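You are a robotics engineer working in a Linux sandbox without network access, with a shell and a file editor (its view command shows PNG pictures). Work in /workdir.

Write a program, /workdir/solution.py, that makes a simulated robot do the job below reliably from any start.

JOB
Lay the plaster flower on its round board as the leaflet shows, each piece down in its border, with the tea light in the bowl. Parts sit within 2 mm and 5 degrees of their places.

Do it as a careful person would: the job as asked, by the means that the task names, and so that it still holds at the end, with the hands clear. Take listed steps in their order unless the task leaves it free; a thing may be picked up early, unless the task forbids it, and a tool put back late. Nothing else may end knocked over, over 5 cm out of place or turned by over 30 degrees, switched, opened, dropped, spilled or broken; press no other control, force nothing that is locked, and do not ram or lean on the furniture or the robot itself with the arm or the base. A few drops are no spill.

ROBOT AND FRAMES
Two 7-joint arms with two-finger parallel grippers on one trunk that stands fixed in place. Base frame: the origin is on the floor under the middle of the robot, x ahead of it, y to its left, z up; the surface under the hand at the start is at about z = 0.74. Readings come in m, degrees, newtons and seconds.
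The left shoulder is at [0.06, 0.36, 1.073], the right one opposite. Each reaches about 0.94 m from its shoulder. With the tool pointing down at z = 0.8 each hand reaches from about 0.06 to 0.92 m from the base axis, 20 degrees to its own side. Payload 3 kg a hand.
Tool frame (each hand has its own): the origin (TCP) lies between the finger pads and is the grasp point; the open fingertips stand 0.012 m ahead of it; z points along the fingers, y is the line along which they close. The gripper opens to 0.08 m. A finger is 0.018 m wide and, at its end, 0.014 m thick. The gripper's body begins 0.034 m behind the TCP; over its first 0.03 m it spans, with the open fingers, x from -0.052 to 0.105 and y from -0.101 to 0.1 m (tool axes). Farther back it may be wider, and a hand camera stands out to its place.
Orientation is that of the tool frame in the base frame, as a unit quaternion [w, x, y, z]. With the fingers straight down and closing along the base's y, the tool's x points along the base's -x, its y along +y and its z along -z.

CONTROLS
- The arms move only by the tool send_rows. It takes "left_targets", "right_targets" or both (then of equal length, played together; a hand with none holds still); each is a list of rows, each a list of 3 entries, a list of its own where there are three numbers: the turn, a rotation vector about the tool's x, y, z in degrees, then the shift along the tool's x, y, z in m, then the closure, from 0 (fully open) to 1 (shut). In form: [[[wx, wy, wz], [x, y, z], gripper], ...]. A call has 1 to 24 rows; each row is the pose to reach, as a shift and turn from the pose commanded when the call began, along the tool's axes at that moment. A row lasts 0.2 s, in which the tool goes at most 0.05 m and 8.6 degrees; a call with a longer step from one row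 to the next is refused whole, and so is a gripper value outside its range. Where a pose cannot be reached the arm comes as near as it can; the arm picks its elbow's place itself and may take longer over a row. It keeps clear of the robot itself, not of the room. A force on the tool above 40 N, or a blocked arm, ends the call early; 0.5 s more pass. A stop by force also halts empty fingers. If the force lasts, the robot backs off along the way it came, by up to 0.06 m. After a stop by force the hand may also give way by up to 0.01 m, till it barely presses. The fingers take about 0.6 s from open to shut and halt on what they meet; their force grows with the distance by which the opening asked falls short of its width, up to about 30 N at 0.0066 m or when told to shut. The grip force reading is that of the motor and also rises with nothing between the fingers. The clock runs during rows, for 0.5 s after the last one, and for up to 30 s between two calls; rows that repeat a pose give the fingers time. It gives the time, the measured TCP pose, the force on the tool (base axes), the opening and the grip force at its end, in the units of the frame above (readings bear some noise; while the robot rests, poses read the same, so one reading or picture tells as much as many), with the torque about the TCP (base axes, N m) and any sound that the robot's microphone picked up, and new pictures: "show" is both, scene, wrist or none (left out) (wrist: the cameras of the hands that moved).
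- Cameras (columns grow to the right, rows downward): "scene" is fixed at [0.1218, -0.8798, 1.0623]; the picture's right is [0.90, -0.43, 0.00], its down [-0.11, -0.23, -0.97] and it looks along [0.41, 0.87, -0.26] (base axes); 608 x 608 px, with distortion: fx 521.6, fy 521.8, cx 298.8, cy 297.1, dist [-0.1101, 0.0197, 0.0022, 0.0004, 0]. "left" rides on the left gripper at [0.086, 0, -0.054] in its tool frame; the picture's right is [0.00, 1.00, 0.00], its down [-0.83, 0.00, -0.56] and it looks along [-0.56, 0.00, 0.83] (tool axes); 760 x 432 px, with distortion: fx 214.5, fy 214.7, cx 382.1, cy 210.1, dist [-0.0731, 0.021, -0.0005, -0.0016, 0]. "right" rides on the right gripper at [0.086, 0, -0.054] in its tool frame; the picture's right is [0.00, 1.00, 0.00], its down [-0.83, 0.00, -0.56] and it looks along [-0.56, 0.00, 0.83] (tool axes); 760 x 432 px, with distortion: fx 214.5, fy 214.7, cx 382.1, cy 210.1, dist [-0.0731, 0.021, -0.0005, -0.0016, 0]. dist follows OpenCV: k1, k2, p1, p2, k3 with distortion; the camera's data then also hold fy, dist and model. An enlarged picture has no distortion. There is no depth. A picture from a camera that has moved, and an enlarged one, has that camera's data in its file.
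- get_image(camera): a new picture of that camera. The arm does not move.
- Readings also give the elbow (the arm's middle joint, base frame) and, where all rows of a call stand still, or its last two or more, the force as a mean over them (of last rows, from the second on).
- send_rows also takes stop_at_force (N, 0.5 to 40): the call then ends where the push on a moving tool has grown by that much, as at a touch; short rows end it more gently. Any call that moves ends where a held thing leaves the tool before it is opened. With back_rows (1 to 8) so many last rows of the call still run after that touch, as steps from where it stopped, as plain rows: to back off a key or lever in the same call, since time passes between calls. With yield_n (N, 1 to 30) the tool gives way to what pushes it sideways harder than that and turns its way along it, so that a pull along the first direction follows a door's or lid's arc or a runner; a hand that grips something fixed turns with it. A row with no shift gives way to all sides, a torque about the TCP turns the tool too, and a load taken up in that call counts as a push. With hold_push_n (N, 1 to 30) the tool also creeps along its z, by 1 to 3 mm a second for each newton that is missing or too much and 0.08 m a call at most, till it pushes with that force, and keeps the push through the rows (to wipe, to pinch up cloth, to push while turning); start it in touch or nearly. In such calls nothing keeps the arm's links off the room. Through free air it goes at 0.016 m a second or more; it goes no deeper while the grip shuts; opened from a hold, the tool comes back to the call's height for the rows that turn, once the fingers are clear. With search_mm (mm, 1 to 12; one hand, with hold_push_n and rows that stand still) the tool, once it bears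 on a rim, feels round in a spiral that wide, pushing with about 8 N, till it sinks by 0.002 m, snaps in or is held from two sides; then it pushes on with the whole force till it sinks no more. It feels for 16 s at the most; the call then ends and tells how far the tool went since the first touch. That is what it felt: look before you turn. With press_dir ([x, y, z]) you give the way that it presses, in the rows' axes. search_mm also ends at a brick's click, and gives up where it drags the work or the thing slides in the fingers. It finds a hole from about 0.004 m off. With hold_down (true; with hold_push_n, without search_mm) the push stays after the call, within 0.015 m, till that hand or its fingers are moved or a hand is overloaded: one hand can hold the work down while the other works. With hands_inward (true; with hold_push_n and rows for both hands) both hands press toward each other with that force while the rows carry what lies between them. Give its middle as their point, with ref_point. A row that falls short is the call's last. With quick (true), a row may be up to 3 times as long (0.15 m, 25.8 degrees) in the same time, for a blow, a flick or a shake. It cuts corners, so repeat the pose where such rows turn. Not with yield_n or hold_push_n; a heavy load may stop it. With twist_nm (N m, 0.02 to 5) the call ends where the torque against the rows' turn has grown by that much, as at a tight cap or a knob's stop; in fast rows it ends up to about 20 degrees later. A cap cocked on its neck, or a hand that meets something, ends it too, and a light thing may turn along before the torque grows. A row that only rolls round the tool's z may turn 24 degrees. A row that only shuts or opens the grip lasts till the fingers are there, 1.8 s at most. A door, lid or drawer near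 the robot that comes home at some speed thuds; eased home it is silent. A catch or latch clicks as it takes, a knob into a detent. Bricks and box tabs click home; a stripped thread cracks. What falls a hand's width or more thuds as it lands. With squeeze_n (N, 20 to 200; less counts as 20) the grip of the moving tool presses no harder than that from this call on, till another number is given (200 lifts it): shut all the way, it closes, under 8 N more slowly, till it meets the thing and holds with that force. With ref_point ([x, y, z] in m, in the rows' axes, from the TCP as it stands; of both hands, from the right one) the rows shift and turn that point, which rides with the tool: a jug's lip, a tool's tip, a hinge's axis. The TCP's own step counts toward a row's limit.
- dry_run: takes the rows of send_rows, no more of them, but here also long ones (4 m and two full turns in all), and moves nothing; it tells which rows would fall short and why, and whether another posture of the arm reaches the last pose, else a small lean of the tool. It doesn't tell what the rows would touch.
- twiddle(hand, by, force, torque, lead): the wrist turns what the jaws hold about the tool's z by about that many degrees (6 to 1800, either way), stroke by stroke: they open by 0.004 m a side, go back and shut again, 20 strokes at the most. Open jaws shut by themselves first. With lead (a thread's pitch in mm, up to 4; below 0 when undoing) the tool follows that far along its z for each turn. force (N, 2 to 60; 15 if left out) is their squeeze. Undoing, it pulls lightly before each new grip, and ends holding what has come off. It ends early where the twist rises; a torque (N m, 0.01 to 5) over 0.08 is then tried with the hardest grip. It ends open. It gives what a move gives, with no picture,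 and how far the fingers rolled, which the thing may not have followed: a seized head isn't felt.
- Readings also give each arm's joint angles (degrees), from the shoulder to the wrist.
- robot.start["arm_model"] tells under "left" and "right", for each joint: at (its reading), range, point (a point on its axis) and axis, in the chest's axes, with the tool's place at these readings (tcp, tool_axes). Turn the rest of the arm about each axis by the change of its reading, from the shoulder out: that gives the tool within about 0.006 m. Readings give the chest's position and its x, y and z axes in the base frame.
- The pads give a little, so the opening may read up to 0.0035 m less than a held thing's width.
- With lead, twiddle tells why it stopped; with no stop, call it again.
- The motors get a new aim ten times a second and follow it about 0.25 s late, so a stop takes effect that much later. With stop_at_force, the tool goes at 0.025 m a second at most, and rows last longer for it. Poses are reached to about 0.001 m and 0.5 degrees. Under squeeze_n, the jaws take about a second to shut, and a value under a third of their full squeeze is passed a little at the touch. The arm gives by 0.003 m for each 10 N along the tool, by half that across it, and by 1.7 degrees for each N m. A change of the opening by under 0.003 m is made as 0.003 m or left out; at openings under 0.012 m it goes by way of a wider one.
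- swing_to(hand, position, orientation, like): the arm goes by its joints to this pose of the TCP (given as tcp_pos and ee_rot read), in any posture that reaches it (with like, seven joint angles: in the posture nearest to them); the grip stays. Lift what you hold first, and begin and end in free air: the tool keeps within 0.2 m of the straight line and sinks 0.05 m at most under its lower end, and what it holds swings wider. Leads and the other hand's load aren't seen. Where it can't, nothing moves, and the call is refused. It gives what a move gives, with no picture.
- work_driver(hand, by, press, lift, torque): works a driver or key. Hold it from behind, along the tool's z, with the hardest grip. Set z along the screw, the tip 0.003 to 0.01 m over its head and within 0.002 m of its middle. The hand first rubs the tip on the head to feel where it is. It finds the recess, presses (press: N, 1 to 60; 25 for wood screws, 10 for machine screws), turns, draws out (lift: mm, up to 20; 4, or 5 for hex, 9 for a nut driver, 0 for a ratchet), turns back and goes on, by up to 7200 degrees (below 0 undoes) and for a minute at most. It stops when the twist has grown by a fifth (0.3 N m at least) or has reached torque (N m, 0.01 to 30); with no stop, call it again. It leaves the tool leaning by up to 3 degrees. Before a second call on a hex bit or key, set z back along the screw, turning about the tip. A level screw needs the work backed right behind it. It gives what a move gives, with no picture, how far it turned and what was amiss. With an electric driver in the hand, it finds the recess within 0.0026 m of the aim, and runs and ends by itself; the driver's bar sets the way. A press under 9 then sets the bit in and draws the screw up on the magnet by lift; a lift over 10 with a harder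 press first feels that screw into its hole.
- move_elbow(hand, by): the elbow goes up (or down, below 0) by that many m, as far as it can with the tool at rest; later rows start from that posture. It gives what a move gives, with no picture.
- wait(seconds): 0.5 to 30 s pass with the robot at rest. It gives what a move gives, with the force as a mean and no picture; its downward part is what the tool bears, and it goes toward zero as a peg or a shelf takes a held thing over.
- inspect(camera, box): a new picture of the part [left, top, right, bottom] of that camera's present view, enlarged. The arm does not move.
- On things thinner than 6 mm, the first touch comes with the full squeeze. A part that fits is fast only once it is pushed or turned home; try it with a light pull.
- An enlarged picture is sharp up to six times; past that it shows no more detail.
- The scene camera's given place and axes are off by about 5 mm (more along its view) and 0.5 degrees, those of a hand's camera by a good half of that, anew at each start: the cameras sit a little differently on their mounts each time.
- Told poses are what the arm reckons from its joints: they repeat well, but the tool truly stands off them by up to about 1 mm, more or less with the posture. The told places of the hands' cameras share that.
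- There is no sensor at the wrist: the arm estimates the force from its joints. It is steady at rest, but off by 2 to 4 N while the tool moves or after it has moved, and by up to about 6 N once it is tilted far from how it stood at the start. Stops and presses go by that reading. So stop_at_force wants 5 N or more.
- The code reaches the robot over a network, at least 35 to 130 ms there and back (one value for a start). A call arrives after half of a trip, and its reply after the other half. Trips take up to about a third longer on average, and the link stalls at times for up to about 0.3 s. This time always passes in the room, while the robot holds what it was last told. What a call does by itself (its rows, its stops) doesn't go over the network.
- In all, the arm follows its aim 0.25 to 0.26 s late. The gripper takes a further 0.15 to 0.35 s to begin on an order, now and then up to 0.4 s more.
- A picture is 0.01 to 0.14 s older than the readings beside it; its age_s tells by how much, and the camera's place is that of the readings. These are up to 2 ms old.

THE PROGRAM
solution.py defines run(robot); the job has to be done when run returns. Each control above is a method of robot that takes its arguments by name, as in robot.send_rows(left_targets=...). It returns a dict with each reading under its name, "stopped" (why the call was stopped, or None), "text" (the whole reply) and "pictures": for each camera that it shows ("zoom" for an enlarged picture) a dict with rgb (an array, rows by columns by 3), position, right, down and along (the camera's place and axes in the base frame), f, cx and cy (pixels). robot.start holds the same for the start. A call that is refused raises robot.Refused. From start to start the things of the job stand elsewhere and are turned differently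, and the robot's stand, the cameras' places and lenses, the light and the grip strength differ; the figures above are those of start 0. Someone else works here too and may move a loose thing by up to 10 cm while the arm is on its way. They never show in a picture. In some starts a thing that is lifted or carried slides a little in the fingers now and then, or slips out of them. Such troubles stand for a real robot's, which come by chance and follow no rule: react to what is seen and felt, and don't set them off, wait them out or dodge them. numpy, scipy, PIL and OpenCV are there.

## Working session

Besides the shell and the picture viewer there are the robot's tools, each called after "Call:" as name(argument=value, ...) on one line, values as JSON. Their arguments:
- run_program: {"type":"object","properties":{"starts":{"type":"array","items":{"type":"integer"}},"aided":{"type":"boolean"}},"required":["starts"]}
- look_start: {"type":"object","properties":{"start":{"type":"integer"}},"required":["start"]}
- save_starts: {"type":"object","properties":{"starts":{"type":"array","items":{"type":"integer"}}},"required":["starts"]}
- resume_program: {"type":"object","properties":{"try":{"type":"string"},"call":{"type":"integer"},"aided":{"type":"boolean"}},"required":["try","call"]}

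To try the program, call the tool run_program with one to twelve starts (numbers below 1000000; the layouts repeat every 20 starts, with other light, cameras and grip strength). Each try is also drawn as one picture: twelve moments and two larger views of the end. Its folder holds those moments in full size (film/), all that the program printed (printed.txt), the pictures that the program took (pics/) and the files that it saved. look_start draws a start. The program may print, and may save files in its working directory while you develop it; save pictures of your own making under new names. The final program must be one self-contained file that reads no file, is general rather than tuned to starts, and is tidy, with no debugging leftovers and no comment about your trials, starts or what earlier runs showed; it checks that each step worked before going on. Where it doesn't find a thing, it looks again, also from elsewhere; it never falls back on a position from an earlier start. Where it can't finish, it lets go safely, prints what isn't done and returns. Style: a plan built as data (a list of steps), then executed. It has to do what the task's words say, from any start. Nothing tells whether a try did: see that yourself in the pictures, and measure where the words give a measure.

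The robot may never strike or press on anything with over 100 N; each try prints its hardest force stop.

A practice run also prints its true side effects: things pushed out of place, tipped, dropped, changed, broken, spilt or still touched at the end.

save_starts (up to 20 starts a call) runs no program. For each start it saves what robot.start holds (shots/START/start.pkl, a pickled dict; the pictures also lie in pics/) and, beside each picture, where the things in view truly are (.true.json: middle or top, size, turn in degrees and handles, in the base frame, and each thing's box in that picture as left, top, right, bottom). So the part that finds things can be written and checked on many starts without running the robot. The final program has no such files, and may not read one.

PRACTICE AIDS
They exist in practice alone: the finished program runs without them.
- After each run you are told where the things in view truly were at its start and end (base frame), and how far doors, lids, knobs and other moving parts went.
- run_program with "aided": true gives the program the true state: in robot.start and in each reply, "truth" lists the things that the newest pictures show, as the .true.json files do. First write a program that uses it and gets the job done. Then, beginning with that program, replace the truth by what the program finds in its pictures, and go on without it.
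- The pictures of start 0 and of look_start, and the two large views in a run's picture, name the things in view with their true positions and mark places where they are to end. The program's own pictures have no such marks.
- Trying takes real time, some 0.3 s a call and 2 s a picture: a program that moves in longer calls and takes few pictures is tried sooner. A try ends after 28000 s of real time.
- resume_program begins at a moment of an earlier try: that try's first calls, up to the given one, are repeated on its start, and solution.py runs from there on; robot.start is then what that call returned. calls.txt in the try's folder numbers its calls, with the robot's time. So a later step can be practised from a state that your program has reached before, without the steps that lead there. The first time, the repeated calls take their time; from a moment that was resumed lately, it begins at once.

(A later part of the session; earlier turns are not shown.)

```bash
cd /workdir && sed -n 1,420p src/b_vision.py
```

```text
# ---------------------------------------------------------------- pictures

def lens_pixels(lens, points):
    """Where points, given in a camera's frame, show in its picture."""
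    depth = np.maximum(points[..., 2], 1e-3)
    x, y = np.clip(points[..., 0] / depth, -9, 9), np.clip(points[..., 1] / depth, -9, 9)
    k1, k2, p1, p2, k3 = lens.get("dist", np.zeros(5))
    r2 = x * x + y * y
    gain = 1 + r2 * (k1 + r2 * (k2 + r2 * k3))
    u = lens["f"] * (x * gain + 2 * p1 * x * y + p2 * (r2 + 2 * x * x))
    v = lens.get("fy", lens["f"]) * (y * gain + p1 * (r2 + 2 * y * y) + 2 * p2 * x * y)
    return np.stack([u + lens["cx"], v + lens["cy"]], axis=-1)


def grid(frame, half_x, half_y, step):
    """Points on a frame's x-y plane, as an image with x along the rows and y down the columns."""
    count_x, count_y = round(half_x / step), round(half_y / step)
    x, y = np.meshgrid(np.arange(-count_x, count_x + 1), np.arange(-count_y, count_y + 1))
    return apply(frame, at_height(np.stack([x, y], axis=-1) * step, 0))


class View:
    """A picture together with its camera's pose."""

    def __init__(self, picture, camera):
        self.lens = picture
        self.rgb = picture["rgb"].astype(np.float32) / 255
        self.camera = camera

    def colours(self, points):
        """The colours at an image-shaped array of points; black where the picture ends."""
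        pixels = lens_pixels(self.lens, apply(inverse(self.camera), points)) - 0.5
        pixels = np.clip(pixels, -9, 9999).astype(np.float32)
        return cv2.remap(self.rgb, pixels[..., 0], pixels[..., 1], cv2.INTER_LINEAR)

    def rays(self, points):
        """The sight lines to points, as unit vectors in the camera's frame."""
        local = apply(inverse(self.camera), points)
        return local / np.linalg.norm(local, axis=-1, keepdims=True)

    def distance(self, frame):
        return np.linalg.norm(frame[:3, 3] - self.camera[:3, 3])

    def slid(self, piece, shape, by):
        """A piece's pose, moved along the sight line to its top until it has risen by so much."""
        sight = apply(piece, np.array([0, 0, shape.height])) - self.camera[:3, 3]
        return pose(*sight * by / sight[2]) @ piece


def hit_plane(camera, rays, frame):
    """Where a camera's sight lines meet a frame's x-y plane, in that frame."""
    relative = inverse(frame) @ camera
    directions = rays @ relative[:3, :3].T
    return relative[:2, 3] - directions[:, :2] * (relative[2, 3] / directions[:, 2:])


def coloured(rgb, kind):
    """The mask of all that has the colour of a kind."""
    hue, saturation, value = cv2.split(cv2.cvtColor(rgb, cv2.COLOR_RGB2HSV))
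    lit = value > 0.03
    usual = np.median(value[lit]) if lit.any() else 1.0
    if kind.hues is None:
        return (saturation < kind.saturation) & (value > min(1.55 * usual, 0.9))
    floor = 1.25 * usual if kind.hues[0] > 300 or kind.hues[0] < 60 else 0.4 * usual
    return ((hue > kind.hues[0]) & (hue < kind.hues[1]) & (saturation > kind.saturation)
            & (value > min(floor, 0.5)))


# ---------------------------------------------------------------- finding the board

def find_dots(view, board, dots, radius, reach):
    """The dots of one size that show whole near where they should, and the sight lines to them."""
    offsets = grid(pose(), reach, reach, radius / 6).reshape(-1, 3)
    spread = np.linalg.norm(offsets, axis=1)
    offsets, spread = offsets[spread <= reach], spread[spread <= reach]
    rim = spread > 0.88 * reach
    middles = dots.copy()
    for _ in range(4):
        rgb = view.colours(apply(board, middles[:, None] + offsets))
        ground = np.median(rgb[:, rim], axis=1)
        contrast = np.linalg.norm(rgb - ground[:, None], axis=2)
        peak = np.percentile(contrast, 100 - 25 * (radius / reach) ** 2, axis=1)
        weight = np.clip((contrast / (peak[:, None] + 1e-6) - 0.5) * 3 + 0.5, 0, 1)
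        shift = weight @ offsets / (weight.sum(1)[:, None] + 1e-6)
        middles += shift
    size = np.sqrt(weight.mean(1)) * reach / radius
    inertia = np.sqrt(2 * weight @ spread ** 2 / (weight.sum(1) + 1e-6)) / radius
    good = ((peak > 0.15) & (abs(size - 1.03) < 0.25) & (inertia < 1.15 * size)
            & (weight[:, rim].max(1) < 0.3) & (np.linalg.norm(shift, axis=1) < 0.1 * radius)
            & (ground[:, 0] > ground[:, 1]) & (rgb.max(2).min(1) > 0.01))
    return dots[good], view.rays(apply(board, middles[good]))


def ray_misfit(camera, board, dots, rays):
    local = apply(inverse(camera) @ board, dots)
    return (local / np.linalg.norm(local, axis=1, keepdims=True) - rays).ravel()


def fit_board(view, guess):
    """The board's pose as this view has it, its dots and their sight lines; None if it's not there."""
    board = guess
    for _ in range(2):
        found = [find_dots(view, board, WHITE_DOTS, WHITE_DOT_RADIUS, 0.0045),
                 find_dots(view, board, COLOUR_DOTS, COLOUR_DOT_RADIUS, 0.0092)]
        dots, rays = (np.concatenate(part) for part in zip(*found))
        if len(dots) < 8:
            return None

        def moved(x):
            return guess @ twist(x[:3] / 1000, x[3:])

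        def misfit(x):
            prior = x / [10, 10, 3, 0.4, 0.4, 5]
            return np.r_[ray_misfit(view.camera, moved(x), dots, rays) / 0.0005, prior]

        board = moved(least_squares(misfit, np.zeros(6), loss="cauchy").x)
    close = np.linalg.norm(ray_misfit(view.camera, board, dots, rays).reshape(-1, 3), axis=1) < 0.002
    if close.sum() < max(8, 0.7 * len(dots)) or np.ptp(dots[close], axis=0).max() < 0.1:
        return None
    return board, dots[close], rays[close]


def spot_board(view, around, reach):
    """The middle of the dark red disc, roughly; None if there is none."""
    step = 0.004
    points = grid(around, reach, reach, step)
    rgb = view.colours(points)
    red = (rgb[..., 0] > 1.1 * rgb[..., 2]) & (rgb[..., 0] > 1.15 * rgb[..., 1])
    blue = rgb[..., 2] > 1.03 * rgb[..., 0]
    radii = np.linalg.norm(grid(pose(), 0.18, 0.18, step), axis=-1)
    face, surround = radii < BOARD_RADIUS, (radii > BOARD_RADIUS + 0.008) & (radii < 0.18)
    share = [cv2.filter2D(mask.astype(np.float32), -1, area / area.sum(),
                          borderType=cv2.BORDER_CONSTANT)
             for mask, area in ((red, face), (blue, face), (blue, surround))]
    score = share[0] - share[1] + share[2]
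    best = np.unravel_index(score.argmax(), score.shape)
    return pose(*points[best]) if share[0][best] > 0.4 and score[best] > 0.8 else None


def search_board(view, rough):
    """Like fit_board, but from a rough middle, with nothing known of the board's turn."""
    step = 0.0008
    points = grid(rough, 0.18, 0.18, step)
    white = cv2.morphologyEx(view.colours(points).min(2), cv2.MORPH_TOPHAT, disc(0.004 / step))
    white = cv2.GaussianBlur(np.clip(white, 0, 0.3), (0, 0), 0.001 / step)
    centre, radius = white.shape[0] // 2, round(0.148 / step)
    best = (-1.0,)
    for phase in np.arange(0, 7.5, 0.5):
        comb = np.zeros((2 * radius + 1,) * 2, np.float32)
        for x, y, _ in np.round(apply(pose(yaw=phase), WHITE_DOTS) / step).astype(int):
            comb[radius + y, radius + x] = 1
        _, score, _, (x, y) = cv2.minMaxLoc(cv2.matchTemplate(white, comb, cv2.TM_CCORR))
        best = max(best, (score, phase, (x + radius - centre) * step, (y + radius - centre) * step))
    _, phase, x, y = best
    middle = apply(rough, np.array([x, y, 0]))
    masks = {kind: coloured(view.colours(points), kind) for kind in {p.kind for p in DOTTED}}

    def colour_match(board):
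        """How well the dots, or the pieces that lie on them, have the colours of the plan."""
        total = 0
        for place in DOTTED:
            shape, seat = place.kind.shape, board @ place.seat
            shares = []
            for probe in (at_height(circle(0.004, 8), 0), at_height(0.85 * shape.outline, shape.height)):
                spots = hit_plane(view.camera, view.rays(apply(seat, probe)), rough) / step
                x, y = np.clip(np.round(spots).astype(int) + centre, 0, 2 * centre).T
                shares.append(masks[place.kind][y, x].mean())
            total += sum(shares)
        return total

    turns = [pose(*middle, yaw_of(rough) + phase + turn) for turn in np.arange(0, 120, 7.5)]
    guess = max(turns, key=colour_match)
    return fit_board(view, guess) if colour_match(guess) > 5 else None


def find_leaflet(views, board):
    """The middle of the leaflet's lower edge, with x pointing behind it; None if it isn't seen.

    That edge is the only one of its length that all views put at the same spot on the table.
    """
    step = 0.003
    on_edge = abs(np.arange(-85, 86) * step) < LEAFLET_WIDTH / 2
    weights = np.where(on_edge, 1, -1)[:, None] / on_edge.sum()
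    best = (0.3, None)
    for yaw in range(-40, 41):
        points = grid(pose(*board[:2, 3], TABLE_Z, yaw) @ pose(x=0.27), 0.18, 0.6, step)
        edges, seen = 0, 0
        for view in views:
            red = view.colours(points)[..., 0]
            before, behind = np.roll(red, 1, axis=1), np.roll(red, -1, axis=1)
            shows = (np.roll(red, 2, axis=1) > 0.02) & (np.roll(red, -2, axis=1) > 0.02)
            edges = edges + shows * np.clip((behind / (before + 1e-3) - 1.08) / 0.3, 0, 1)
            seen = seen + shows
        agreed = (edges / np.maximum(seen, 1)) ** 2
        score = cv2.filter2D(agreed, -1, weights, borderType=cv2.BORDER_CONSTANT)[:, 3:-3]
        row, column = np.unravel_index(score.argmax(), score.shape)
        if score[row, column] > best[0]:
            best = (score[row, column], pose(*points[row, column + 3], yaw))
    return best[1]


# ---------------------------------------------------------------- finding pieces

def spot_pieces(view, kind, known):
    """The rough poses of patches that have a kind's colour and size, bar pieces at known poses."""
    step, shape = 0.0015, kind.shape
    plane = pose(0.55, 0, TABLE_Z + 0.8 * shape.height)
    points = grid(plane, 0.5, 0.85, step)
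    mask = coloured(view.colours(points), kind).astype(np.uint8)
    if kind.hues is not None:
        mask = cv2.morphologyEx(mask, cv2.MORPH_CLOSE, disc(0.003 / step))
        for contour in cv2.findContours(mask, cv2.RETR_LIST, cv2.CHAIN_APPROX_SIMPLE)[0]:
            if cv2.contourArea(contour) * step ** 2 < (0.0016 if kind is LAMP_BOWL else 0.0007):
                cv2.drawContours(mask, [contour], 0, 1, cv2.FILLED)
    for at in known:
        cells = hit_plane(view.camera, view.rays(shape.corners(at)), plane) / step
        cells += np.array(mask.shape)[::-1] // 2
        cv2.fillConvexPoly(mask, cv2.convexHull(np.round(cells).astype(np.int32)), 0)
    mask = cv2.morphologyEx(mask, cv2.MORPH_OPEN, disc(0.008 / step))
    area = cv2.contourArea((shape.outline / step).astype(np.float32))
    _, _, sizes, middles = cv2.connectedComponentsWithStats(mask)
    return [pose(*points[round(y), round(x), :2], TABLE_Z)
            for size, (x, y) in zip(sizes[1:, cv2.CC_STAT_AREA], middles[1:]) if 0.3 < size / area < 5]


def spot_tubs(view):
    """The near ends of pink patches too large for a petal: there the plaster tub stands."""
    step = 0.004
    points = grid(pose(0.7, 0, TABLE_Z), 0.8, 1.1, step)
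    mask = cv2.morphologyEx(coloured(view.colours(points), PINK_PETAL).astype(np.uint8),
                            cv2.MORPH_CLOSE, disc(0.012 / step))
    count, labels, sizes, _ = cv2.connectedComponentsWithStats(mask)
    patches = [points[labels == label] for label in range(1, count)
               if sizes[label, cv2.CC_STAT_AREA] * step ** 2 > 0.006]
    return [pose(*patch[np.linalg.norm(patch - view.camera[:3, 3], axis=1).argmin()])
            for patch in patches]


def mark_samples(shape):
    """Points along a shape's mark, with its normal and its width at each."""
    ends = np.roll(shape.mark, -1, axis=0)
    widths = np.broadcast_to(shape.mark_width, len(ends))
    samples = []
    for start, end, normal, width in zip(shape.mark, ends, edge_normals(shape.mark), widths):
        count = int(np.linalg.norm(end - start) / 0.0011)
        for share in (np.arange(count) + 1) / (count + 1):
            samples.append([*(start + share * (end - start)), *normal, width])
    samples = np.array(samples)
    return samples[:, :2], samples[:, 2:4], samples[:, 4]


def match_mark(view, kind, top, reach):
    """The pose in the plane of top, within reach of it, at which the kind's mark shows best."""
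    step, shape = 0.0005, kind.shape
    rgb = view.colours(grid(top, reach + 0.032, reach + 0.032, step))
    signal = rgb @ np.float32(kind.contrast)
    if kind.hues is not None:
        near = cv2.dilate(coloured(rgb, kind).astype(np.uint8), disc(0.0025 / step))
        signal = np.minimum(cv2.morphologyEx(signal, cv2.MORPH_TOPHAT, disc(0.0022 / step)), 0.3) * near
    signal = cv2.GaussianBlur(signal, (0, 0), 0.0005 / step)
    points, normals, widths = mark_samples(shape)
    flank = normals * (widths[:, None] / 2 + 0.002)
    taps = [(points, 1), (points + flank, -0.5), (points - flank, -0.5)]
    if kind.hues is None:
        taps = [(points - flank, 1), (points + flank, -1)]
    radius = round(0.032 / step)
    best = (-np.inf,)
    for yaw in range(0, shape.period or 1, 6):
        comb = np.zeros((2 * radius + 1,) * 2, np.float32)
        for spots, weight in taps:
            x, y = (np.round(spots @ pose(yaw=yaw)[:2, :2].T / step).astype(int) + radius).T
            np.add.at(comb, (y, x), weight)
        scores = cv2.matchTemplate(signal, comb, cv2.TM_CCORR)
        _, score, _, spot = cv2.minMaxLoc(scores)
        best = max(best, (score, yaw, *((np.array(spot) - len(scores) // 2) * step)))
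    _, yaw, x, y = best
    return top @ pose(x, y, 0, wrap(yaw, shape.period or 360))


def trace_line(signal, widths, across, blur, reach):
    """Where a bright line lies in each profile, and how strong its weaker edge is."""
    step = across[1] - across[0]
    slope = gaussian_filter1d(signal, blur / step, axis=1, order=1) * blur / step
    rows, middles = np.arange(len(signal)), np.flatnonzero(abs(across) <= reach)
    half = np.round(widths / 2 / step).astype(int)
    fall = np.maximum(-slope[rows[:, None], middles + half[:, None]], 0)
    rise = np.maximum(slope[rows[:, None], middles - half[:, None]], 0)
    best = (fall * rise).argmax(1)
    edges = [edge_middle(-side * slope, middles[best] + side * half, across, 2 * blur) for side in (1, -1)]
    return np.mean(edges, axis=0), np.minimum(fall, rise)[rows, best]


def trace_rim(rgb, widths, across, blur, reach):
    """Where the outer edge of a shiny rim lies in each profile of colours, and how strong it is."""
    step = across[1] - across[0]
    slope = gaussian_filter1d(rgb, blur / step, axis=1, order=1) * blur / step
    fall = np.sqrt((np.minimum(slope, 0) ** 2).mean(2))
    peak = (fall >= np.roll(fall, 1, axis=1)) & (fall >= np.roll(fall, -1, axis=1)) & (abs(across) <= reach)
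    outer = fall / (fall + 0.02)
    inner = np.roll(outer, round(widths[0] / step), axis=1)
    best = ((outer + 0.5 * inner) * peak).argmax(1)
    return edge_middle(fall, best, across, 1.5 * blur), 1.6 * fall[np.arange(len(rgb)), best]


def edge_middle(steepness, cells, across, span):
    """The middle of the steep stretch about a given cell of each profile."""
    count = round(span / (across[1] - across[0]))
    window = np.clip(cells[:, None] + np.arange(-count, count + 1), 0, len(across) - 1)
    steep = np.take_along_axis(steepness, window, axis=1)
    weight = np.maximum(steep - 0.5 * steep.max(1, keepdims=True), 1e-9)
    return (weight * across[window]).sum(1) / weight.sum(1)


def trace_mark(view, kind, top, samples, reach):
    """How far outward of each sample the mark shows, and whether it is distinct there."""
    points, normals, widths = samples
    across = np.arange(-reach - 0.003, reach + 0.003, 0.00005)
    rgb = view.colours(apply(top, at_height(points[:, None] + across[:, None] * normals[:, None], 0)))
    blur = 0.6 * view.distance(top) / view.lens["f"]
    if kind is TEA_LIGHT:
        offsets, strength = trace_rim(rgb, widths, across, max(blur, 0.00012), reach)
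    else:
        offsets, strength = trace_line(rgb @ kind.contrast, widths, across, max(blur, 0.0002), reach)
    return offsets, (strength > 0.02) & (rgb.max(2)[:, abs(across) <= reach].min(1) > 0.01)


def waxen(view, top):
    """Whether a face of the tea light is its wax, which is warmer in colour than the table."""
    red, _, blue = np.median(view.colours(grid(top, 0.011, 0.011, 0.001)), axis=(0, 1))
    bluest = np.percentile(view.rgb[::4, ::4, 0] / (view.rgb[::4, ::4, 2] + 1e-3), 20)
    return red / (blue + 1e-3) > min(1.17 * bluest, 0.95)


def fit_piece(view, kind, guess, reach, least, covered=None):
    """The pose of a piece that lies within reach of a guess; None if none shows.

    Of its mark, less the points that the given test calls covered, the given share has to be seen.
    """
    shape = kind.shape
    start = top = match_mark(view, kind, guess @ pose(z=shape.height), reach)
    samples = mark_samples(shape)
    if covered:
        free = ~covered(apply(top, at_height(samples[0], 0)))
        samples = [part[free] for part in samples]
    points, normals, _ = samples
    grain = max(0.00006, 0.3 * view.distance(top) / view.lens["f"])
    x = np.zeros(6)

    def moved(x):
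        return start @ twist(x[:3] / 1000, x[3:])

    for search in (0.003, 0.002, 0.001, 0.0007):
        offsets, distinct = trace_mark(view, kind, top, samples, search)
        if distinct.mean() < 0.6 * least:
            return None
        rays = view.rays(apply(top, at_height(points + offsets[:, None] * normals, 0)))

        def gaps(x):
            return ((hit_plane(view.camera, rays, moved(x)) - points) * normals).sum(1)

        def misfit(x):
            return np.r_[gaps(x)[distinct] / grain, x / [20, 20, 10, 10, 10, 20 if shape.period else 0.1]]

        x = least_squares(misfit, x, loss="cauchy", f_scale=search / 0.0005).x
        top = moved(x)
    if (distinct & (abs(gaps(x)) < 0.0002 + 2 * grain)).mean() < least:
        return None
    if kind is TEA_LIGHT and not waxen(view, top):
        return None
    return top @ pose(z=-shape.height)


# ---------------------------------------------------------------- finding a piece that lies askew

def pale(rgb):
    """The mask of what is paler than the table or the board, be it in light or in shade."""
    saturation = cv2.cvtColor(rgb, cv2.COLOR_RGB2HSV)[..., 1]
    return (saturation < min(0.6 * np.median(saturation), 0.2)) & (rgb.max(2) > 0.15)


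def tinted(rgb, kind):
    """Like coloured, but with the shaded parts that share the tint of the lit ones."""
    lit = coloured(rgb, kind)
    if not lit.any():
        return lit
    hue, saturation, _ = cv2.split(cv2.cvtColor(rgb, cv2.COLOR_RGB2HSV))
    return lit | ((abs(hue - np.median(hue[lit])) < 10) & (saturation > 0.8 * np.median(saturation[lit])))


class Outlook:
    """A view as votes, from -1 to 1 a pixel, on whether an unknown piece of a kind shows there."""

    def __init__(self, view, kind, spot, known):
        self.lens, self.to_camera = view.lens, inverse(view.camera)
        self.scale = view.distance(spot) / view.lens["f"] / 0.0008
        rgb = cv2.resize(view.rgb, None, fx=self.scale, fy=self.scale, interpolation=cv2.INTER_AREA)
        if kind.hues is None:
            self.votes = np.where(pale(rgb), 1, -0.3)   # its cup partly mirrors the table
        else:
            self.votes = np.where(tinted(rgb, kind), 1.0, np.where(pale(rgb), 0, -1))
        for piece in known:
            hidden = self.cover(piece.kind.shape.corners(piece.pose)) > 0
            unsure = piece.kind is kind or kind.hues is None
            self.votes[hidden] = 0 if unsure else np.maximum(self.votes[hidden], -0.2)

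    def cover(self, points):
        """The mask of the convex body that some points span."""
        pixels = lens_pixels(self.lens, apply(self.to_camera, points)) * self.scale - 0.5
        hull = cv2.convexHull(np.round(16 * np.clip(pixels, -999, 999)).astype(np.int32))
        return cv2.fillConvexPoly(np.zeros_like(self.votes), hull, 1, shift=4)


def fit_outlines(outlooks, shape, spot):
    """The pose near a spot at which a shape best fills the patches of all views; None if none does."""
    def placed(x):
        at = pose(*spot[:2, 3] + x[:2], yaw=x[3]) @ twist(turn=(0, x[4], 0)) @ twist(turn=(x[5], 0, 0))
        at = at @ pose(z=-shape.height / 2)
        return raised(at, TABLE_Z + x[2] - shape.lowest(at))
```

```bash
cd /workdir && sed -n 420,460p src/b_vision.py; cat src/c_arm.py
```

```text
    def misfit(x):
        corners = shape.corners(placed(x))
        return -sum(np.vdot(outlook.cover(corners), outlook.votes) for outlook in outlooks)

    bounds = [(-0.035, 0.035), (-0.035, 0.035), (0, 0.035), (-200, 200), (-90, 90), (-100, 100)]
    best = min((differential_evolution(misfit, bounds, popsize=10, tol=0.003, polish=False, seed=seed)
                for seed in range(3)), key=lambda result: result.fun)
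    found = placed(best.x)
    within, around = [], []
    for outlook in outlooks:
        cover = outlook.cover(shape.corners(found))
        within.extend(outlook.votes[cover > 0])
        around.extend(outlook.votes[cv2.dilate(cover, disc(8)) > cover])
    return found if np.mean(within) > 0.3 and np.mean(np.greater(around, 0)) < 0.3 else None


def fit_askew(views, kind, spot, known):
    """The pose of a piece near a spot, however it lies; None if there is none.

    Its outlines leave open which face is the top. That is the one which shows the mark; if neither
    does, it is the one that the views have less before them.
    """
    shape = kind.shape
    found = fit_outlines([Outlook(view, kind, spot, known) for view in views], shape, spot)
    if found is None:
        return None
    faces = [(-view.rays(at[:3, 3]) @ view.camera[:3, :3].T @ at[:3, 2], view, at)
             for view in views for at in (found, shape.turned_over(found))]
    faces.sort(key=lambda face: -face[0])
    for facing, view, at in faces:
        marked = fit_piece(view, kind, at, 0.005, 0.5) if facing > 0.25 else None
        if marked is not None and np.linalg.norm(marked[:3, 3] - at[:3, 3]) < 0.008:
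            return marked
    return shape.turned_over(faces[0][2])

# ---------------------------------------------------------------- arms

# A hand's frame is its tool frame turned over: z points up the fingers, x away from the camera.
FLIP = np.diag([-1.0, 1.0, -1.0, 1.0])
FULL_OPENING = 0.08
FINGERTIP = 0.012
WRIST_RISE, WRIST_OFFSET = 0.207, 0.088
SHORTEST_STRETCH, LONGEST_STRETCH = 0.228, 0.708
HAND_BULK = np.r_[
    box_points((-0.052, 0, 0.052), (-0.101, -0.05, 0, 0.05, 0.101), (0.034, 0.12)),
    box_points((-0.105, -0.08), (-0.025, 0.025), (0.034,)),
    box_points((-0.13,), (-0.03, 0.03), (0.06, 0.11)),
    np.concatenate([at_height(circle(0.07, 8), z) for z in (0.15, 0.22, 0.3)]),
]
PICTURE_CLEAR_ROWS = 0.62   # the share of a hand camera's picture above the fingers


def fingertips(opening):
    sides = [side * (opening / 2 + depth) for side in (-1, 1) for depth in (0, 0.007, 0.014)]
    return box_points((-0.009, 0, 0.009), sides, (-FINGERTIP,))


def camera_pose(picture):
    axes = np.c_[picture["right"], picture["down"], picture["along"]]
    result = pose(*picture["position"])
    result[:3, :3] = Rotation.from_matrix(axes).as_matrix()
    return result


class Arm:
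    """One arm with its gripper and its camera."""

    def __init__(self, robot, name):
        self.robot, self.name = robot, name
        self.side = 1 if name == "left" else -1
        self.shoulder = (np.array(robot.start["chest position"])
                         + robot.start["arm_model"][name]["point"][1])
        self.closure = 0.0
        self.note(robot.start)
        self.easy_joints = self.joints
        self.lens = robot.start["pictures"][name]
        self.mount = inverse(self.hand) @ camera_pose(self.lens)
        self.rest = pose(0.38, 0.52 * self.side, 1.04) @ twist(turn=(0, 15, 0))

    def note(self, reply):
        w, x, y, z = reply[self.name + "_ee_rot"]
        tool = pose(*reply[self.name + "_tcp_pos"])
        tool[:3, :3] = Rotation.from_quat([x, y, z, w]).as_matrix()
        self.hand = tool @ FLIP
        self.opening = reply[self.name + "_opening"]
        self.joints = list(reply[self.name + "_joint angles"])

    def holds(self):
        """Whether something keeps the shut fingers apart."""
        return self.opening > 0.012

    def wound_up(self):
        """Whether the shoulder has turned so far round that it may soon reach its stop."""
        return abs(self.joints[0]) > 100

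    # -- what the arm can do

    def polar(self, hand):
        """Radius and bearing from the shoulder, height, and the wrist's roll off its mid range."""
        x, y = hand[:2, 3] - self.shoulder[:2]
        bearing = np.degrees(np.arctan2(y, x))
        roll = wrap(yaw_of(hand) - bearing + 45 * self.side)
        return np.array([np.hypot(x, y), bearing, hand[2, 3], roll])

    def yaw_for(self, spot, roll):
        """The yaw of a hand that is over a spot with its wrist rolled so."""
        return self.polar(spot)[1] + roll - 45 * self.side

    def stretch(self, hand):
        """The distance from the shoulder to the wrist."""
        span = apply(hand, np.array([0, 0, WRIST_RISE])) - self.shoulder
        along = span @ hand[:3, 2]
        return np.hypot(along, np.sqrt(span @ span - along ** 2) - WRIST_OFFSET)

    def strain(self, hand, slack=0.0):
        """The cost of having the hand at a pose and just over it; infinite beyond the arm's limits."""
        stretch, roll = self.stretch(hand), self.polar(hand)[3]
        if stretch > LONGEST_STRETCH + slack or abs(roll) > 152 + 1000 * slack:
            return np.inf
        return (3000 * max(0, stretch - 0.68) ** 2 + 0.04 * max(0, abs(roll) - 115)
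                + 150 * max(0, SHORTEST_STRETCH - self.stretch(raised(hand, 0.045)))
                + 6 * max(0, -self.side * hand[1, 3] - 0.1))

    def between(self, start, goal, shares):
        """Poses on the way from one to another, round the shoulder and within the wrist's range."""
        first, last = self.polar(start), self.polar(goal)
        leans = [turn_of(pose(yaw=-yaw_of(hand)) @ hand) for hand in (start, goal)]
        poses = []
        for share in shares:
            radius, bearing, z, roll = first + share * (last - first)
            x, y = self.shoulder[:2] + circle(radius, 1, bearing)[0]
            lean = twist(turn=leans[0] + share * (leans[1] - leans[0]))
            poses.append(pose(x, y, z, roll + bearing - 45 * self.side) @ lean)
        return poses

    def rows(self, poses):
        rows, before = [], np.zeros(3)
        for hand in poses:
            change = FLIP @ inverse(self.hand) @ hand @ FLIP
            turn = turn_of(change)
            if np.linalg.norm(turn - before) > 180:
                turn *= 1 - 360 / np.linalg.norm(turn)
            rows.append([turn.tolist(), change[:3, 3].tolist(), self.closure])
            before = turn
        return rows

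    def can_follow(self, goals):
        """Whether the robot's own dry run gets through these poses."""
        poses = []
        for start, goal in zip([self.hand] + goals, goals):
            count = 3 if apart(start, goal) > 0.01 or abs(yaw_of(inverse(start) @ goal)) > 5 else 1
            poses += self.between(start, goal, np.arange(1, count + 1) / count)
        try:
            reply = self.robot.dry_run(**{self.name + "_targets": self.rows(poses)})
        except self.robot.Refused:
            return False
        return f"{self.name} hand would fall short" not in reply

    # -- moving

    def send(self, poses, **options):
        try:
            reply = self.robot.send_rows(**{self.name + "_targets": self.rows(poses)}, **options)
        except self.robot.Refused as refusal:
            raise Trouble(f"the {self.name} arm refused a move: {refusal}") from refusal
        self.note(reply)
        return reply["stopped"]

    def way(self, start, goal, pace):
        """Poses a row apart that ease from one pose to another."""
        probe = self.between(start, goal, np.linspace(0, 1, 9))
        steps = [inverse(one) @ other for one, other in zip(probe, probe[1:])]
        rows = 8 * max(max(np.linalg.norm(step[:3, 3]) / pace, np.linalg.norm(turn_of(step)) / 7.5)
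                       for step in steps)
        speeds = np.r_[0.3, 0.7, np.ones(max(0, int(np.ceil(rows - 2)))), 0.7, 0.3]
        return self.between(start, goal, np.cumsum(speeds) / speeds.sum())

    def move(self, *goals, pace=0.04):
        """Goes through poses in free air and comes to rest at the last."""
        poses = [hand for start, goal in zip((self.hand,) + goals, goals)
                 for hand in self.way(start, goal, pace)]
        poses += poses[-1:] * 2
        for first in range(0, len(poses), 22):
            stopped = self.send(poses[first:first + 22])
            if stopped:
                raise Trouble(f"the {self.name} arm was stopped: {stopped}")
        miss = inverse(goals[-1]) @ self.hand
        if np.linalg.norm(miss[:3, 3]) > 0.005 or np.linalg.norm(turn_of(miss)) > 3:
            raise Trouble(f"the {self.name} arm fell short")

    def unwind(self):
        """Takes up an easy posture at the resting pose."""
        x, y, z, w = Rotation.from_matrix((self.rest @ FLIP)[:3, :3]).as_quat().tolist()
        try:
            self.note(self.robot.swing_to(hand=self.name, position=self.rest[:3, 3].tolist(),
                                          orientation=[w, x, y, z], like=self.easy_joints))
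        except self.robot.Refused as refusal:
            print(f"the {self.name} arm keeps its posture: {refusal}")

    def lower(self, goal, pace):
        """Feels its way to a pose just below; returns the height that is left where it touched."""
        count = int(np.ceil(np.linalg.norm(goal[:3, 3] - self.hand[:3, 3]) / pace))
        count = min(max(count, 1), 22)
        self.send(self.between(self.hand, goal, np.arange(1, count + 1) / count) + [goal],
                  stop_at_force=7)
        return self.hand[2, 3] - goal[2, 3]

    def open_to(self, opening):
        self.closure = float(np.clip(1 - opening / FULL_OPENING, 0, 1))
        self.send([self.hand] * 3)

    def shut_on(self, shape):
        self.closure = 1.0
        self.send([self.hand] * 3, squeeze_n=shape.squeeze)

    # -- looking

    def look(self):
        """The camera's whole view, without the part that the gripper takes up."""
        picture = dict(self.robot.get_image(camera=self.name)["pictures"][self.name])
        picture["rgb"] = picture["rgb"][:int(PICTURE_CLEAR_ROWS * len(picture["rgb"]))]
        return View(picture, self.hand @ self.mount)

    def look_at(self, middle, radius):
        """An enlarged view of a level disc, or of as much of it as the camera has before it."""
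        camera = self.hand @ self.mount
        height, width = self.lens["rgb"].shape[:2]
        rim = apply(middle, at_height(circle(radius, 48), 0))
        pixels = lens_pixels(self.lens, apply(inverse(camera), rim))
        limit = [width, 0.8 * height]
        low, high = np.clip(pixels.min(0), 0, limit), np.clip(pixels.max(0), 0, limit)
        centre = (low + high) / 2
        half = np.maximum((high - low) / 2, [width / 12, height / 12])
        box = np.r_[np.maximum(centre - half, 0), np.minimum(centre + half, [width, height])]
        reply = self.robot.inspect(camera=self.name, box=[int(round(edge)) for edge in box])
        return View(reply["pictures"]["zoom"], camera)

    def look_for(self, kind, guess, reach, least=0.7):
        """The pose of a piece near a guess, or None, and the view in which it was sought."""
        view = self.look_at(guess @ pose(z=kind.shape.height), reach + 0.028)
        return fit_piece(view, kind, guess, reach, least, self.at_pads), view

    def at_pads(self, points):
        """Which points lie where the finger pads hide them."""
        x, y, z = abs(apply(inverse(self.hand), points)).T
        return (x < 0.009) & (abs(y - self.opening / 2) < 0.002) & (z < FINGERTIP)

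    def calibrate(self, sightings, board):
        """Corrects the camera's mount by views of the board from several sides.

        Returns the board's pose, or None if the views don't agree.
        """
        def unpack(x):
            return (self.mount @ twist(x[:3] / 1000, x[3:6]),
                    levelled(board @ pose(x[6] / 1000, x[7] / 1000, 0, x[8]), BOARD_Z))

        def misfits(x):
            mount, plate = unpack(x)
            return np.concatenate([ray_misfit(hand @ mount, plate, dots, rays)
                                   for hand, dots, rays in sightings])

        x = least_squares(lambda x: np.r_[misfits(x) / 0.003, x[:6] / [3, 3, 3, 0.4, 0.4, 0.4]],
                          np.zeros(9)).x
        if np.sqrt(np.mean(misfits(x) ** 2)) > 0.004:
            return None
        self.mount, board = unpack(x)
        return board
```

```bash
cd /workdir && sed -n 1,380p src/d_job.py
```

```text
# ---------------------------------------------------------------- the job

CARRY_Z = 0.785         # the underside of a carried piece passes over all that lies on the board
FINGER_GAP = 0.006      # between an open finger and its piece
ENTRY_GAP = 0.004       # between a piece and its border at the last look
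MOST_TILT = 7           # of a piece that counts as lying flat
STEEP_LEANS = (0, 12, -12, 25, -25, 37, 48)
TRIES_PER_PIECE = 6
MOST_REPEATS = 7        # of one and the same trouble within a step


@dataclass(eq=False)
class Move:
    """One way to carry a piece: to its place, or else to a spot where it is taken anew."""
    cost: float
    arm: Arm
    piece: Piece
    grip: np.ndarray        # the hand's pose in the piece's frame
    width: float            # of the piece between the fingers
    target: np.ndarray      # the piece's pose at the end
    place: Place = None

    def over(self, at):
        """The hand's pose when it holds the piece straight over a pose, at the height for carrying."""
        return raised(at @ self.grip, max(CARRY_Z - self.piece.kind.shape.lowest(at), 0.028))


@dataclass
class Step:
    name: str
    action: object
    tries: int
    done: object = None     # the test of its effect; None if one untroubled action is all it takes


def grips(shape, for_seat):
    """Ways to hold a shape, as cost, hand pose and width.

    To go into its seat, a piece is held across its width and by its upper part. Leaning the hand
    gains reach; a lean below zero lowers the camera and so flattens its view.
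    """
    if for_seat:
        leans, heights = (0, 8, -8, 15, 22), [shape.tip_height]
    else:
        leans, heights = (0, 10, -10, 20, -20, 30), [shape.height - 0.011, shape.height - 0.006]
    yaws = range(0, 360, 30 if not shape.period else 180 if for_seat else 90)
    for yaw, lean, height in product(yaws, leans, heights):
        endways = bool(shape.period) and yaw % 180 != 0
        length = shape.outline[:, 0]
        x = (length.min() + length.max()) / 2 if endways else shape.widest_at
        z = height + FINGERTIP * np.cos(np.radians(lean)) + 0.009 * np.sin(np.radians(abs(lean)))
        cost = max(0.12 * lean, -0.2 * lean) + endways + 400 * (height - heights[0])
        grip = pose(x, 0, z, yaw) @ twist((0.004 * np.sin(np.radians(lean)), 0, 0), (0, lean, 0))
        yield cost, grip, np.ptp(shape.outline[:, 0 if endways else 1])


def any_grips(shape, at):
    """Like grips, for a piece that may lie anyhow: the pads meet it where it is widest."""
    skin = shape.skin(at)
    slope = np.degrees(np.arctan2(at[1, 2], at[0, 2]))
    for yaw in slope + np.arange(0, 360, 15):
        across = apply(pose(yaw=-yaw), skin)[:, 1]
        width = np.ptp(across)
        if width > FULL_OPENING - 2 * FINGER_GAP:
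            continue
        flanks = [across < across.min() + 0.001, across > across.max() - 0.001]
        middle = np.mean([skin[flank].mean(0) for flank in flanks], axis=0)
        for lean, back in product(STEEP_LEANS, (0.004, 0.008, 0.012, 0.016)):
            hand = pose(*middle, yaw) @ twist(turn=(0, lean, 0)) @ pose(z=back)
            local = apply(inverse(hand), skin)[:, ::2]
            on_pads = (abs(local[:, 0]) < 0.008) & (local[:, 1] > 0.003 - FINGERTIP)
            touched = [local[flank & on_pads] for flank in flanks]
            if all(map(len, touched)):
                skew = np.linalg.norm(touched[0].mean(0) - touched[1].mean(0)) / width
                yield 12 * skew + 20 * width + 120 * back + 0.03 * abs(lean), inverse(at) @ hand, width


def stances(shape, grip):
    """Ways to let a held piece go on the table, as cost and hand pose over the origin, best first.

    A piece settles flat from well below the slant at which it balances on its edge. One that lay
    on its face has to get onto its side first.
    """
    found = []
    for lean in STEEP_LEANS:
        hand = twist(turn=(0, lean, 0))
        piece = hand @ inverse(grip)
        slant = tilt_of(piece)
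        low_edge = (shape.outline @ -piece[2, :2]).max() / (np.linalg.norm(piece[2, :2]) + 1e-9)
        balance = np.degrees(np.arctan2(low_edge, shape.height / 2))
        cost = 0.06 * slant + 4 * (slant > max(balance - 17, 10)) + 8 * (slant > 173 - balance)
        to_touch = -shape.lowest(piece)
        height = max(to_touch, 0.002 - apply(hand, fingertips(0))[:, 2].min())
        found.append((cost + 0.02 * abs(lean) + 300 * (height - to_touch), raised(hand, height)))
    return sorted(found, key=lambda stance: stance[0])


def varied(moves, each):
    """The first few of some moves for each arm and each lean of the hand at their start."""
    taken = Counter()
    for move in moves:
        sort = move.arm, round(tilt_of(move.piece.pose @ move.grip))
        taken[sort] += 1
        if taken[sort] <= each:
            yield move


class Job:
    """What is known of the table, and the actions that change it."""

    def __init__(self, robot):
        self.arms = [Arm(robot, "left"), Arm(robot, "right")]
        self.board = None
        self.leaflet = None
        self.tubs = []          # where something tall stands
        self.loose = []
        self.laid = {}          # each filled place, with its piece's pose in the board's frame
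        self.known_table = []   # points that are surely on the table
        self.last_seen = None   # where a piece went missing
        self.holding = None     # the move whose piece is in a hand

    # -- the room that there is

    def lying(self):
        return self.loose + [Piece(place.kind, self.board @ at) for place, at in self.laid.items()]

    def headroom(self, points, but=None, margin=0.001):
        """How far the lowest of some points is over what lies beneath it."""
        floor = np.full(len(points), TABLE_Z)
        over_board = np.linalg.norm(points[:, :2] - self.board[:2, 3], axis=1) < BOARD_RADIUS + margin
        floor[over_board] = BOARD_Z + BORDER_HEIGHT
        middle = points[:, :2].mean(0)
        for piece in self.lying():
            if piece is not but and np.linalg.norm(piece.pose[:2, 3] - middle) < 0.18:
                shape = piece.kind.shape
                over = outside(shape.outline, apply(inverse(piece.pose), points)) < margin
                floor[over] = np.maximum(floor[over], piece.pose[2, 3] + shape.height)
        return (points[:, 2] - floor).min()

    def off_leaflet(self, points):
        x, y, z = np.moveaxis(apply(inverse(self.leaflet), points), -1, 0)
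        lean = np.radians(LEAFLET_LEAN)
        return np.maximum.reduce([abs(y) - LEAFLET_WIDTH / 2, z * np.sin(lean) - x * np.cos(lean),
                                  x - LEAFLET_DEPTH, z - LEAFLET_HEIGHT])

    def leeway(self, hand):
        """How far a hand is from the leaflet and the plaster tub."""
        points = apply(hand, HAND_BULK)
        gaps = [np.maximum(np.linalg.norm(points[:, :2] - tub, axis=1) - 0.06,
                           points[:, 2] - TABLE_Z - 0.14).min() for tub in self.tubs]
        if self.leaflet is not None:
            gaps.append(self.off_leaflet(points).min())
        return min(gaps, default=1.0)

    def effort(self, arm, hand, width, piece=None, slack=0.0):
        """The cost of taking or leaving a piece with the hand there; infinite if it can't be."""
        cost = arm.strain(hand, slack)
        if cost == np.inf:
            return cost
        leeway = self.leeway(hand)
        if (leeway < 0.012 - slack
                or self.headroom(apply(hand, HAND_BULK), piece, 0.03) < 0.006 - slack
                or self.headroom(apply(hand, fingertips(width + FINGER_GAP)), piece) < 0.001 - slack / 2):
            return np.inf
        return cost + 50 * max(0, 0.04 - leeway) + 2 * self.cramped(hand, width, piece)

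    def cramped(self, hand, width, piece):
        """Whether the fingers have to open less wide than usual."""
        return self.headroom(apply(hand, fingertips(width + 2 * FINGER_GAP)), piece, 0.002) < 0.001

    def route(self, arm, start, goal):
        """Poses to go through, the goal last, that keep off all tall things; None if none do."""
        least = min(0.012, self.leeway(start) - 0.001)
        middle = arm.between(start, goal, [0.5])[0]
        backs = [[]] + [[pose(x=-back) @ middle] for back in (0.05, 0.1)]
        backs += [[pose(x=-back) @ start, pose(x=-back) @ goal] for back in (0.05, 0.1, 0.15)]
        for stops in backs:
            legs = zip([start] + stops, stops + [goal])
            if all(self.leeway(hand) > least for one, other in legs
                   for hand in arm.between(one, other, np.linspace(0, 1, 25))):
                return stops + [goal]
        return None

    def travel(self, arm, goal, pace=0.04):
        stops = self.route(arm, arm.hand, goal)
        if stops is None:
            raise Trouble(f"no free way for the {arm.name} hand")
        arm.move(*stops, pace=pace)

    def rise(self, arm, z=CARRY_Z + 0.02):
        if z - arm.hand[2, 3] > 0.002:
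            arm.move(raised(arm.hand, z - arm.hand[2, 3]), pace=0.015)

    def park(self, arm):
        if np.linalg.norm(arm.hand[:3, 3] - arm.rest[:3, 3]) > 0.01:
            self.rise(arm)
            self.travel(arm, arm.rest)
        if arm.wound_up():
            arm.unwind()

    def ease_arms(self):
        for arm in filter(Arm.wound_up, self.arms):
            self.park(arm)

    def make_room_for(self, arm):
        for other in self.arms:
            if other is not arm:
                self.park(other)

    # -- looking round

    def facing(self, arm, spot, back, z, turn=0):
        """A hand pose that stands back from a spot and has it before the camera."""
        hand = pose(*spot[:2, 3], z, arm.polar(spot)[1] + turn) @ pose(x=-back)
        radius, bearing = arm.polar(hand)[:2]
        hand[:2, 3] += circle(np.clip(radius, 0.33, 0.72) - radius, 1, bearing)[0]
        return hand

    def viewpoints(self, near=None):
        """Moves the free hands from one viewpoint to the next and yields the arm that looks."""
        arms = [arm for arm in self.arms if self.holding is None or arm is not self.holding.arm]
        posts = []
        if near is not None:
            arms.sort(key=lambda arm: arm.polar(near)[0] * 0.5 + apart(arm.hand, near))
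            posts.append((arms[0], self.facing(arms[0], near, 0.03, 0.98)))
        for x, y, z, lean in ((0.38, 0.52, 1.04, 15), (0.58, 0.36, 1.06, 0), (0.4, 0.12, 1.04, 15),
                              (0.68, 0.5, 1.06, 0), (0.55, 0.1, 1.06, 0), (0.5, 0.62, 0.98, 0)):
            posts += [(arm, pose(x, y * arm.side, z) @ twist(turn=(0, lean, 0))) for arm in arms
                      if self.holding is None or y > 0.3]
        for arm, post in posts:
            try:
                if arm.side * post[1, 3] < 0.3:
                    self.make_room_for(arm)
                self.rise(arm)
                self.travel(arm, post)
            except Trouble as trouble:
                print(f"a viewpoint is left out: {trouble}")
                continue
            yield arm

    def sight_board(self, arm):
        """Seeks the board anew from where an arm is; returns what fit_board does."""
        rough = spot_board(arm.look(), pose(0.55, 0, BOARD_Z), 0.6)
        found = None if rough is None else search_board(arm.look_at(rough, 0.165), rough)
        if found and self.board is not None:
            # The pattern repeats every third of a turn: keep the places' names as they were.
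            turn = yaw_of(found[0]) - yaw_of(self.board)
            back = pose(yaw=wrap(turn, 120) - turn)
            found = (found[0] @ back, apply(inverse(back), found[1]), found[2])
        return found

    def find_board(self):
        for arm in self.viewpoints(self.board):
            found = self.sight_board(arm)
            if found:
                self.board = levelled(found[0], BOARD_Z)
                return
        raise Trouble("the board isn't to be seen")

    def see_board(self, arm):
        """The board's pose as an arm's camera has it now, with its dots and their sight lines."""
        found = fit_board(arm.look_at(self.board, 0.152), self.board)
        if not found or apart(found[0], self.board) > 0.004 or abs(yaw_of(inverse(self.board) @ found[0])) > 1.5:
            found = self.sight_board(arm)
        if found:
            self.board = levelled(found[0], BOARD_Z)
        return found

    def calibrate(self, arm):
        self.make_room_for(arm)
        sightings = []
        for turn in (55, -20, -95):
            self.travel(arm, self.facing(arm, self.board, 0.05, 0.91, turn * arm.side))
            found = self.see_board(arm)
            if not found:
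                self.find_board()
                raise Trouble("the board isn't where it was")
            sightings.append((arm.hand, *found[1:]))
        board = arm.calibrate(sightings, self.board)
        if board is None:
            raise Trouble(f"the {arm.name} camera's views of the board disagree")
        self.board = board

    def find_leaflet(self):
        views = []
        for arm in self.viewpoints():
            views.append(arm.look())
            if len(views) >= 4:
                self.leaflet = find_leaflet(views, self.board)
                if self.leaflet is not None:
                    return
        raise Trouble("the leaflet isn't to be seen")

    def missing(self, kind):
        wanted = sum(place.kind is kind for place in PLACES)
        return wanted - sum(piece.kind is kind for piece in self.lying())

    def is_new(self, kind, at):
        return all(np.linalg.norm(at[:3, 3] - piece.pose[:3, 3]) > 0.012
                   for piece in self.lying() if piece.kind is kind)

    def behind_leaflet(self, view, spot):
        sight = np.linspace(view.camera[:3, 3], spot[:3, 3], 120)
        return self.off_leaflet(sight).min() < 0

    def see_flat(self, arm, kind, guess, reach):
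        """The pose of a piece that lies flat near a guess; None if none does.

        If it is too low to lie on anything else, it is taken to lie on the table.
        """
        found, view = arm.look_for(kind, guess, reach)
        if found is None or tilt_of(found) > MOST_TILT:
            return None
        top = found @ pose(z=kind.shape.height)
        level = levelled(top, top[2, 3] - kind.shape.height)
        height = level[2, 3] - TABLE_Z
        if height > 0.002 + 0.008 * view.distance(found):
            return level
        return view.slid(level, kind.shape, -height)

    def scan(self, arm):
        """Adds the flat pieces that show from where an arm is and aren't known yet.

        Returns the patches of a missing kind's colour that are no such piece, as kind and spot.
        """
        view, patches = arm.look(), []
        self.tubs += [tub[:2, 3] for tub in spot_tubs(view)
                      if not self.behind_leaflet(view, tub) and apart(tub, self.board) > 0.35]
        for kind in filter(self.missing, KINDS):
            known = [piece.pose for piece in self.lying() if piece.kind is kind]
            for spot in sorted(spot_pieces(view, kind, known), key=view.distance):
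                if not self.missing(kind) or view.distance(spot) > 0.62 or self.behind_leaflet(view, spot):
                    continue
                found = self.see_flat(arm, kind, spot, 0.028)
                if found is not None and self.is_new(kind, found):
                    self.loose.append(Piece(kind, found))
                    self.known_table.append(found[:2, 3])
                else:
                    patches.append((kind, spot))
        return patches

    def off_known_table(self, points):
        table = np.r_[np.reshape(self.known_table, (-1, 2)), self.board[:2, 3] + circle(BOARD_RADIUS, 12)]
        return outside(cv2.convexHull(table.astype(np.float32))[:, 0], points)

    def look_round(self, spot):
        """Close views of a spot from as many sides as the nearer arm gets to."""
        arm = min(self.arms, key=lambda arm: arm.polar(spot)[0])
        self.make_room_for(arm)
        self.ease_arms()
        views = []
        for turn in (75, 10, -55, -120):
            post = self.facing(arm, spot, 0.07, 0.87, turn * arm.side)
            stops = self.route(arm, arm.hand, post)
            if stops and arm.strain(post) < np.inf and arm.can_follow(stops):
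                arm.move(*stops)
                views.append(arm.look_at(raised(spot, 0.02), 0.07))
        return views

    def examine(self, kind, spot):
        """Adds the piece at a spot, however it lies, if there is one."""
        views = self.look_round(spot)
        found = fit_askew(views, kind, spot, self.lying()) if len(views) > 1 else None
        if found is None:
            return
        if tilt_of(found) > MOST_TILT:
            print(f"one {kind.name} lies askew")
            self.loose.append(Piece(kind, found, askew=True))
        elif self.is_new(kind, found):
            self.loose.append(Piece(kind, levelled(found, max(found[2, 3], TABLE_Z))))

    def find_pieces(self, kinds):
        """Looks round until no piece of these kinds is missing, or there is no viewpoint left.

        Once pieces have been handled, one may also have fallen so that it lies askew.
        """
        if not any(map(self.missing, kinds)):
            return
        examined = []
```

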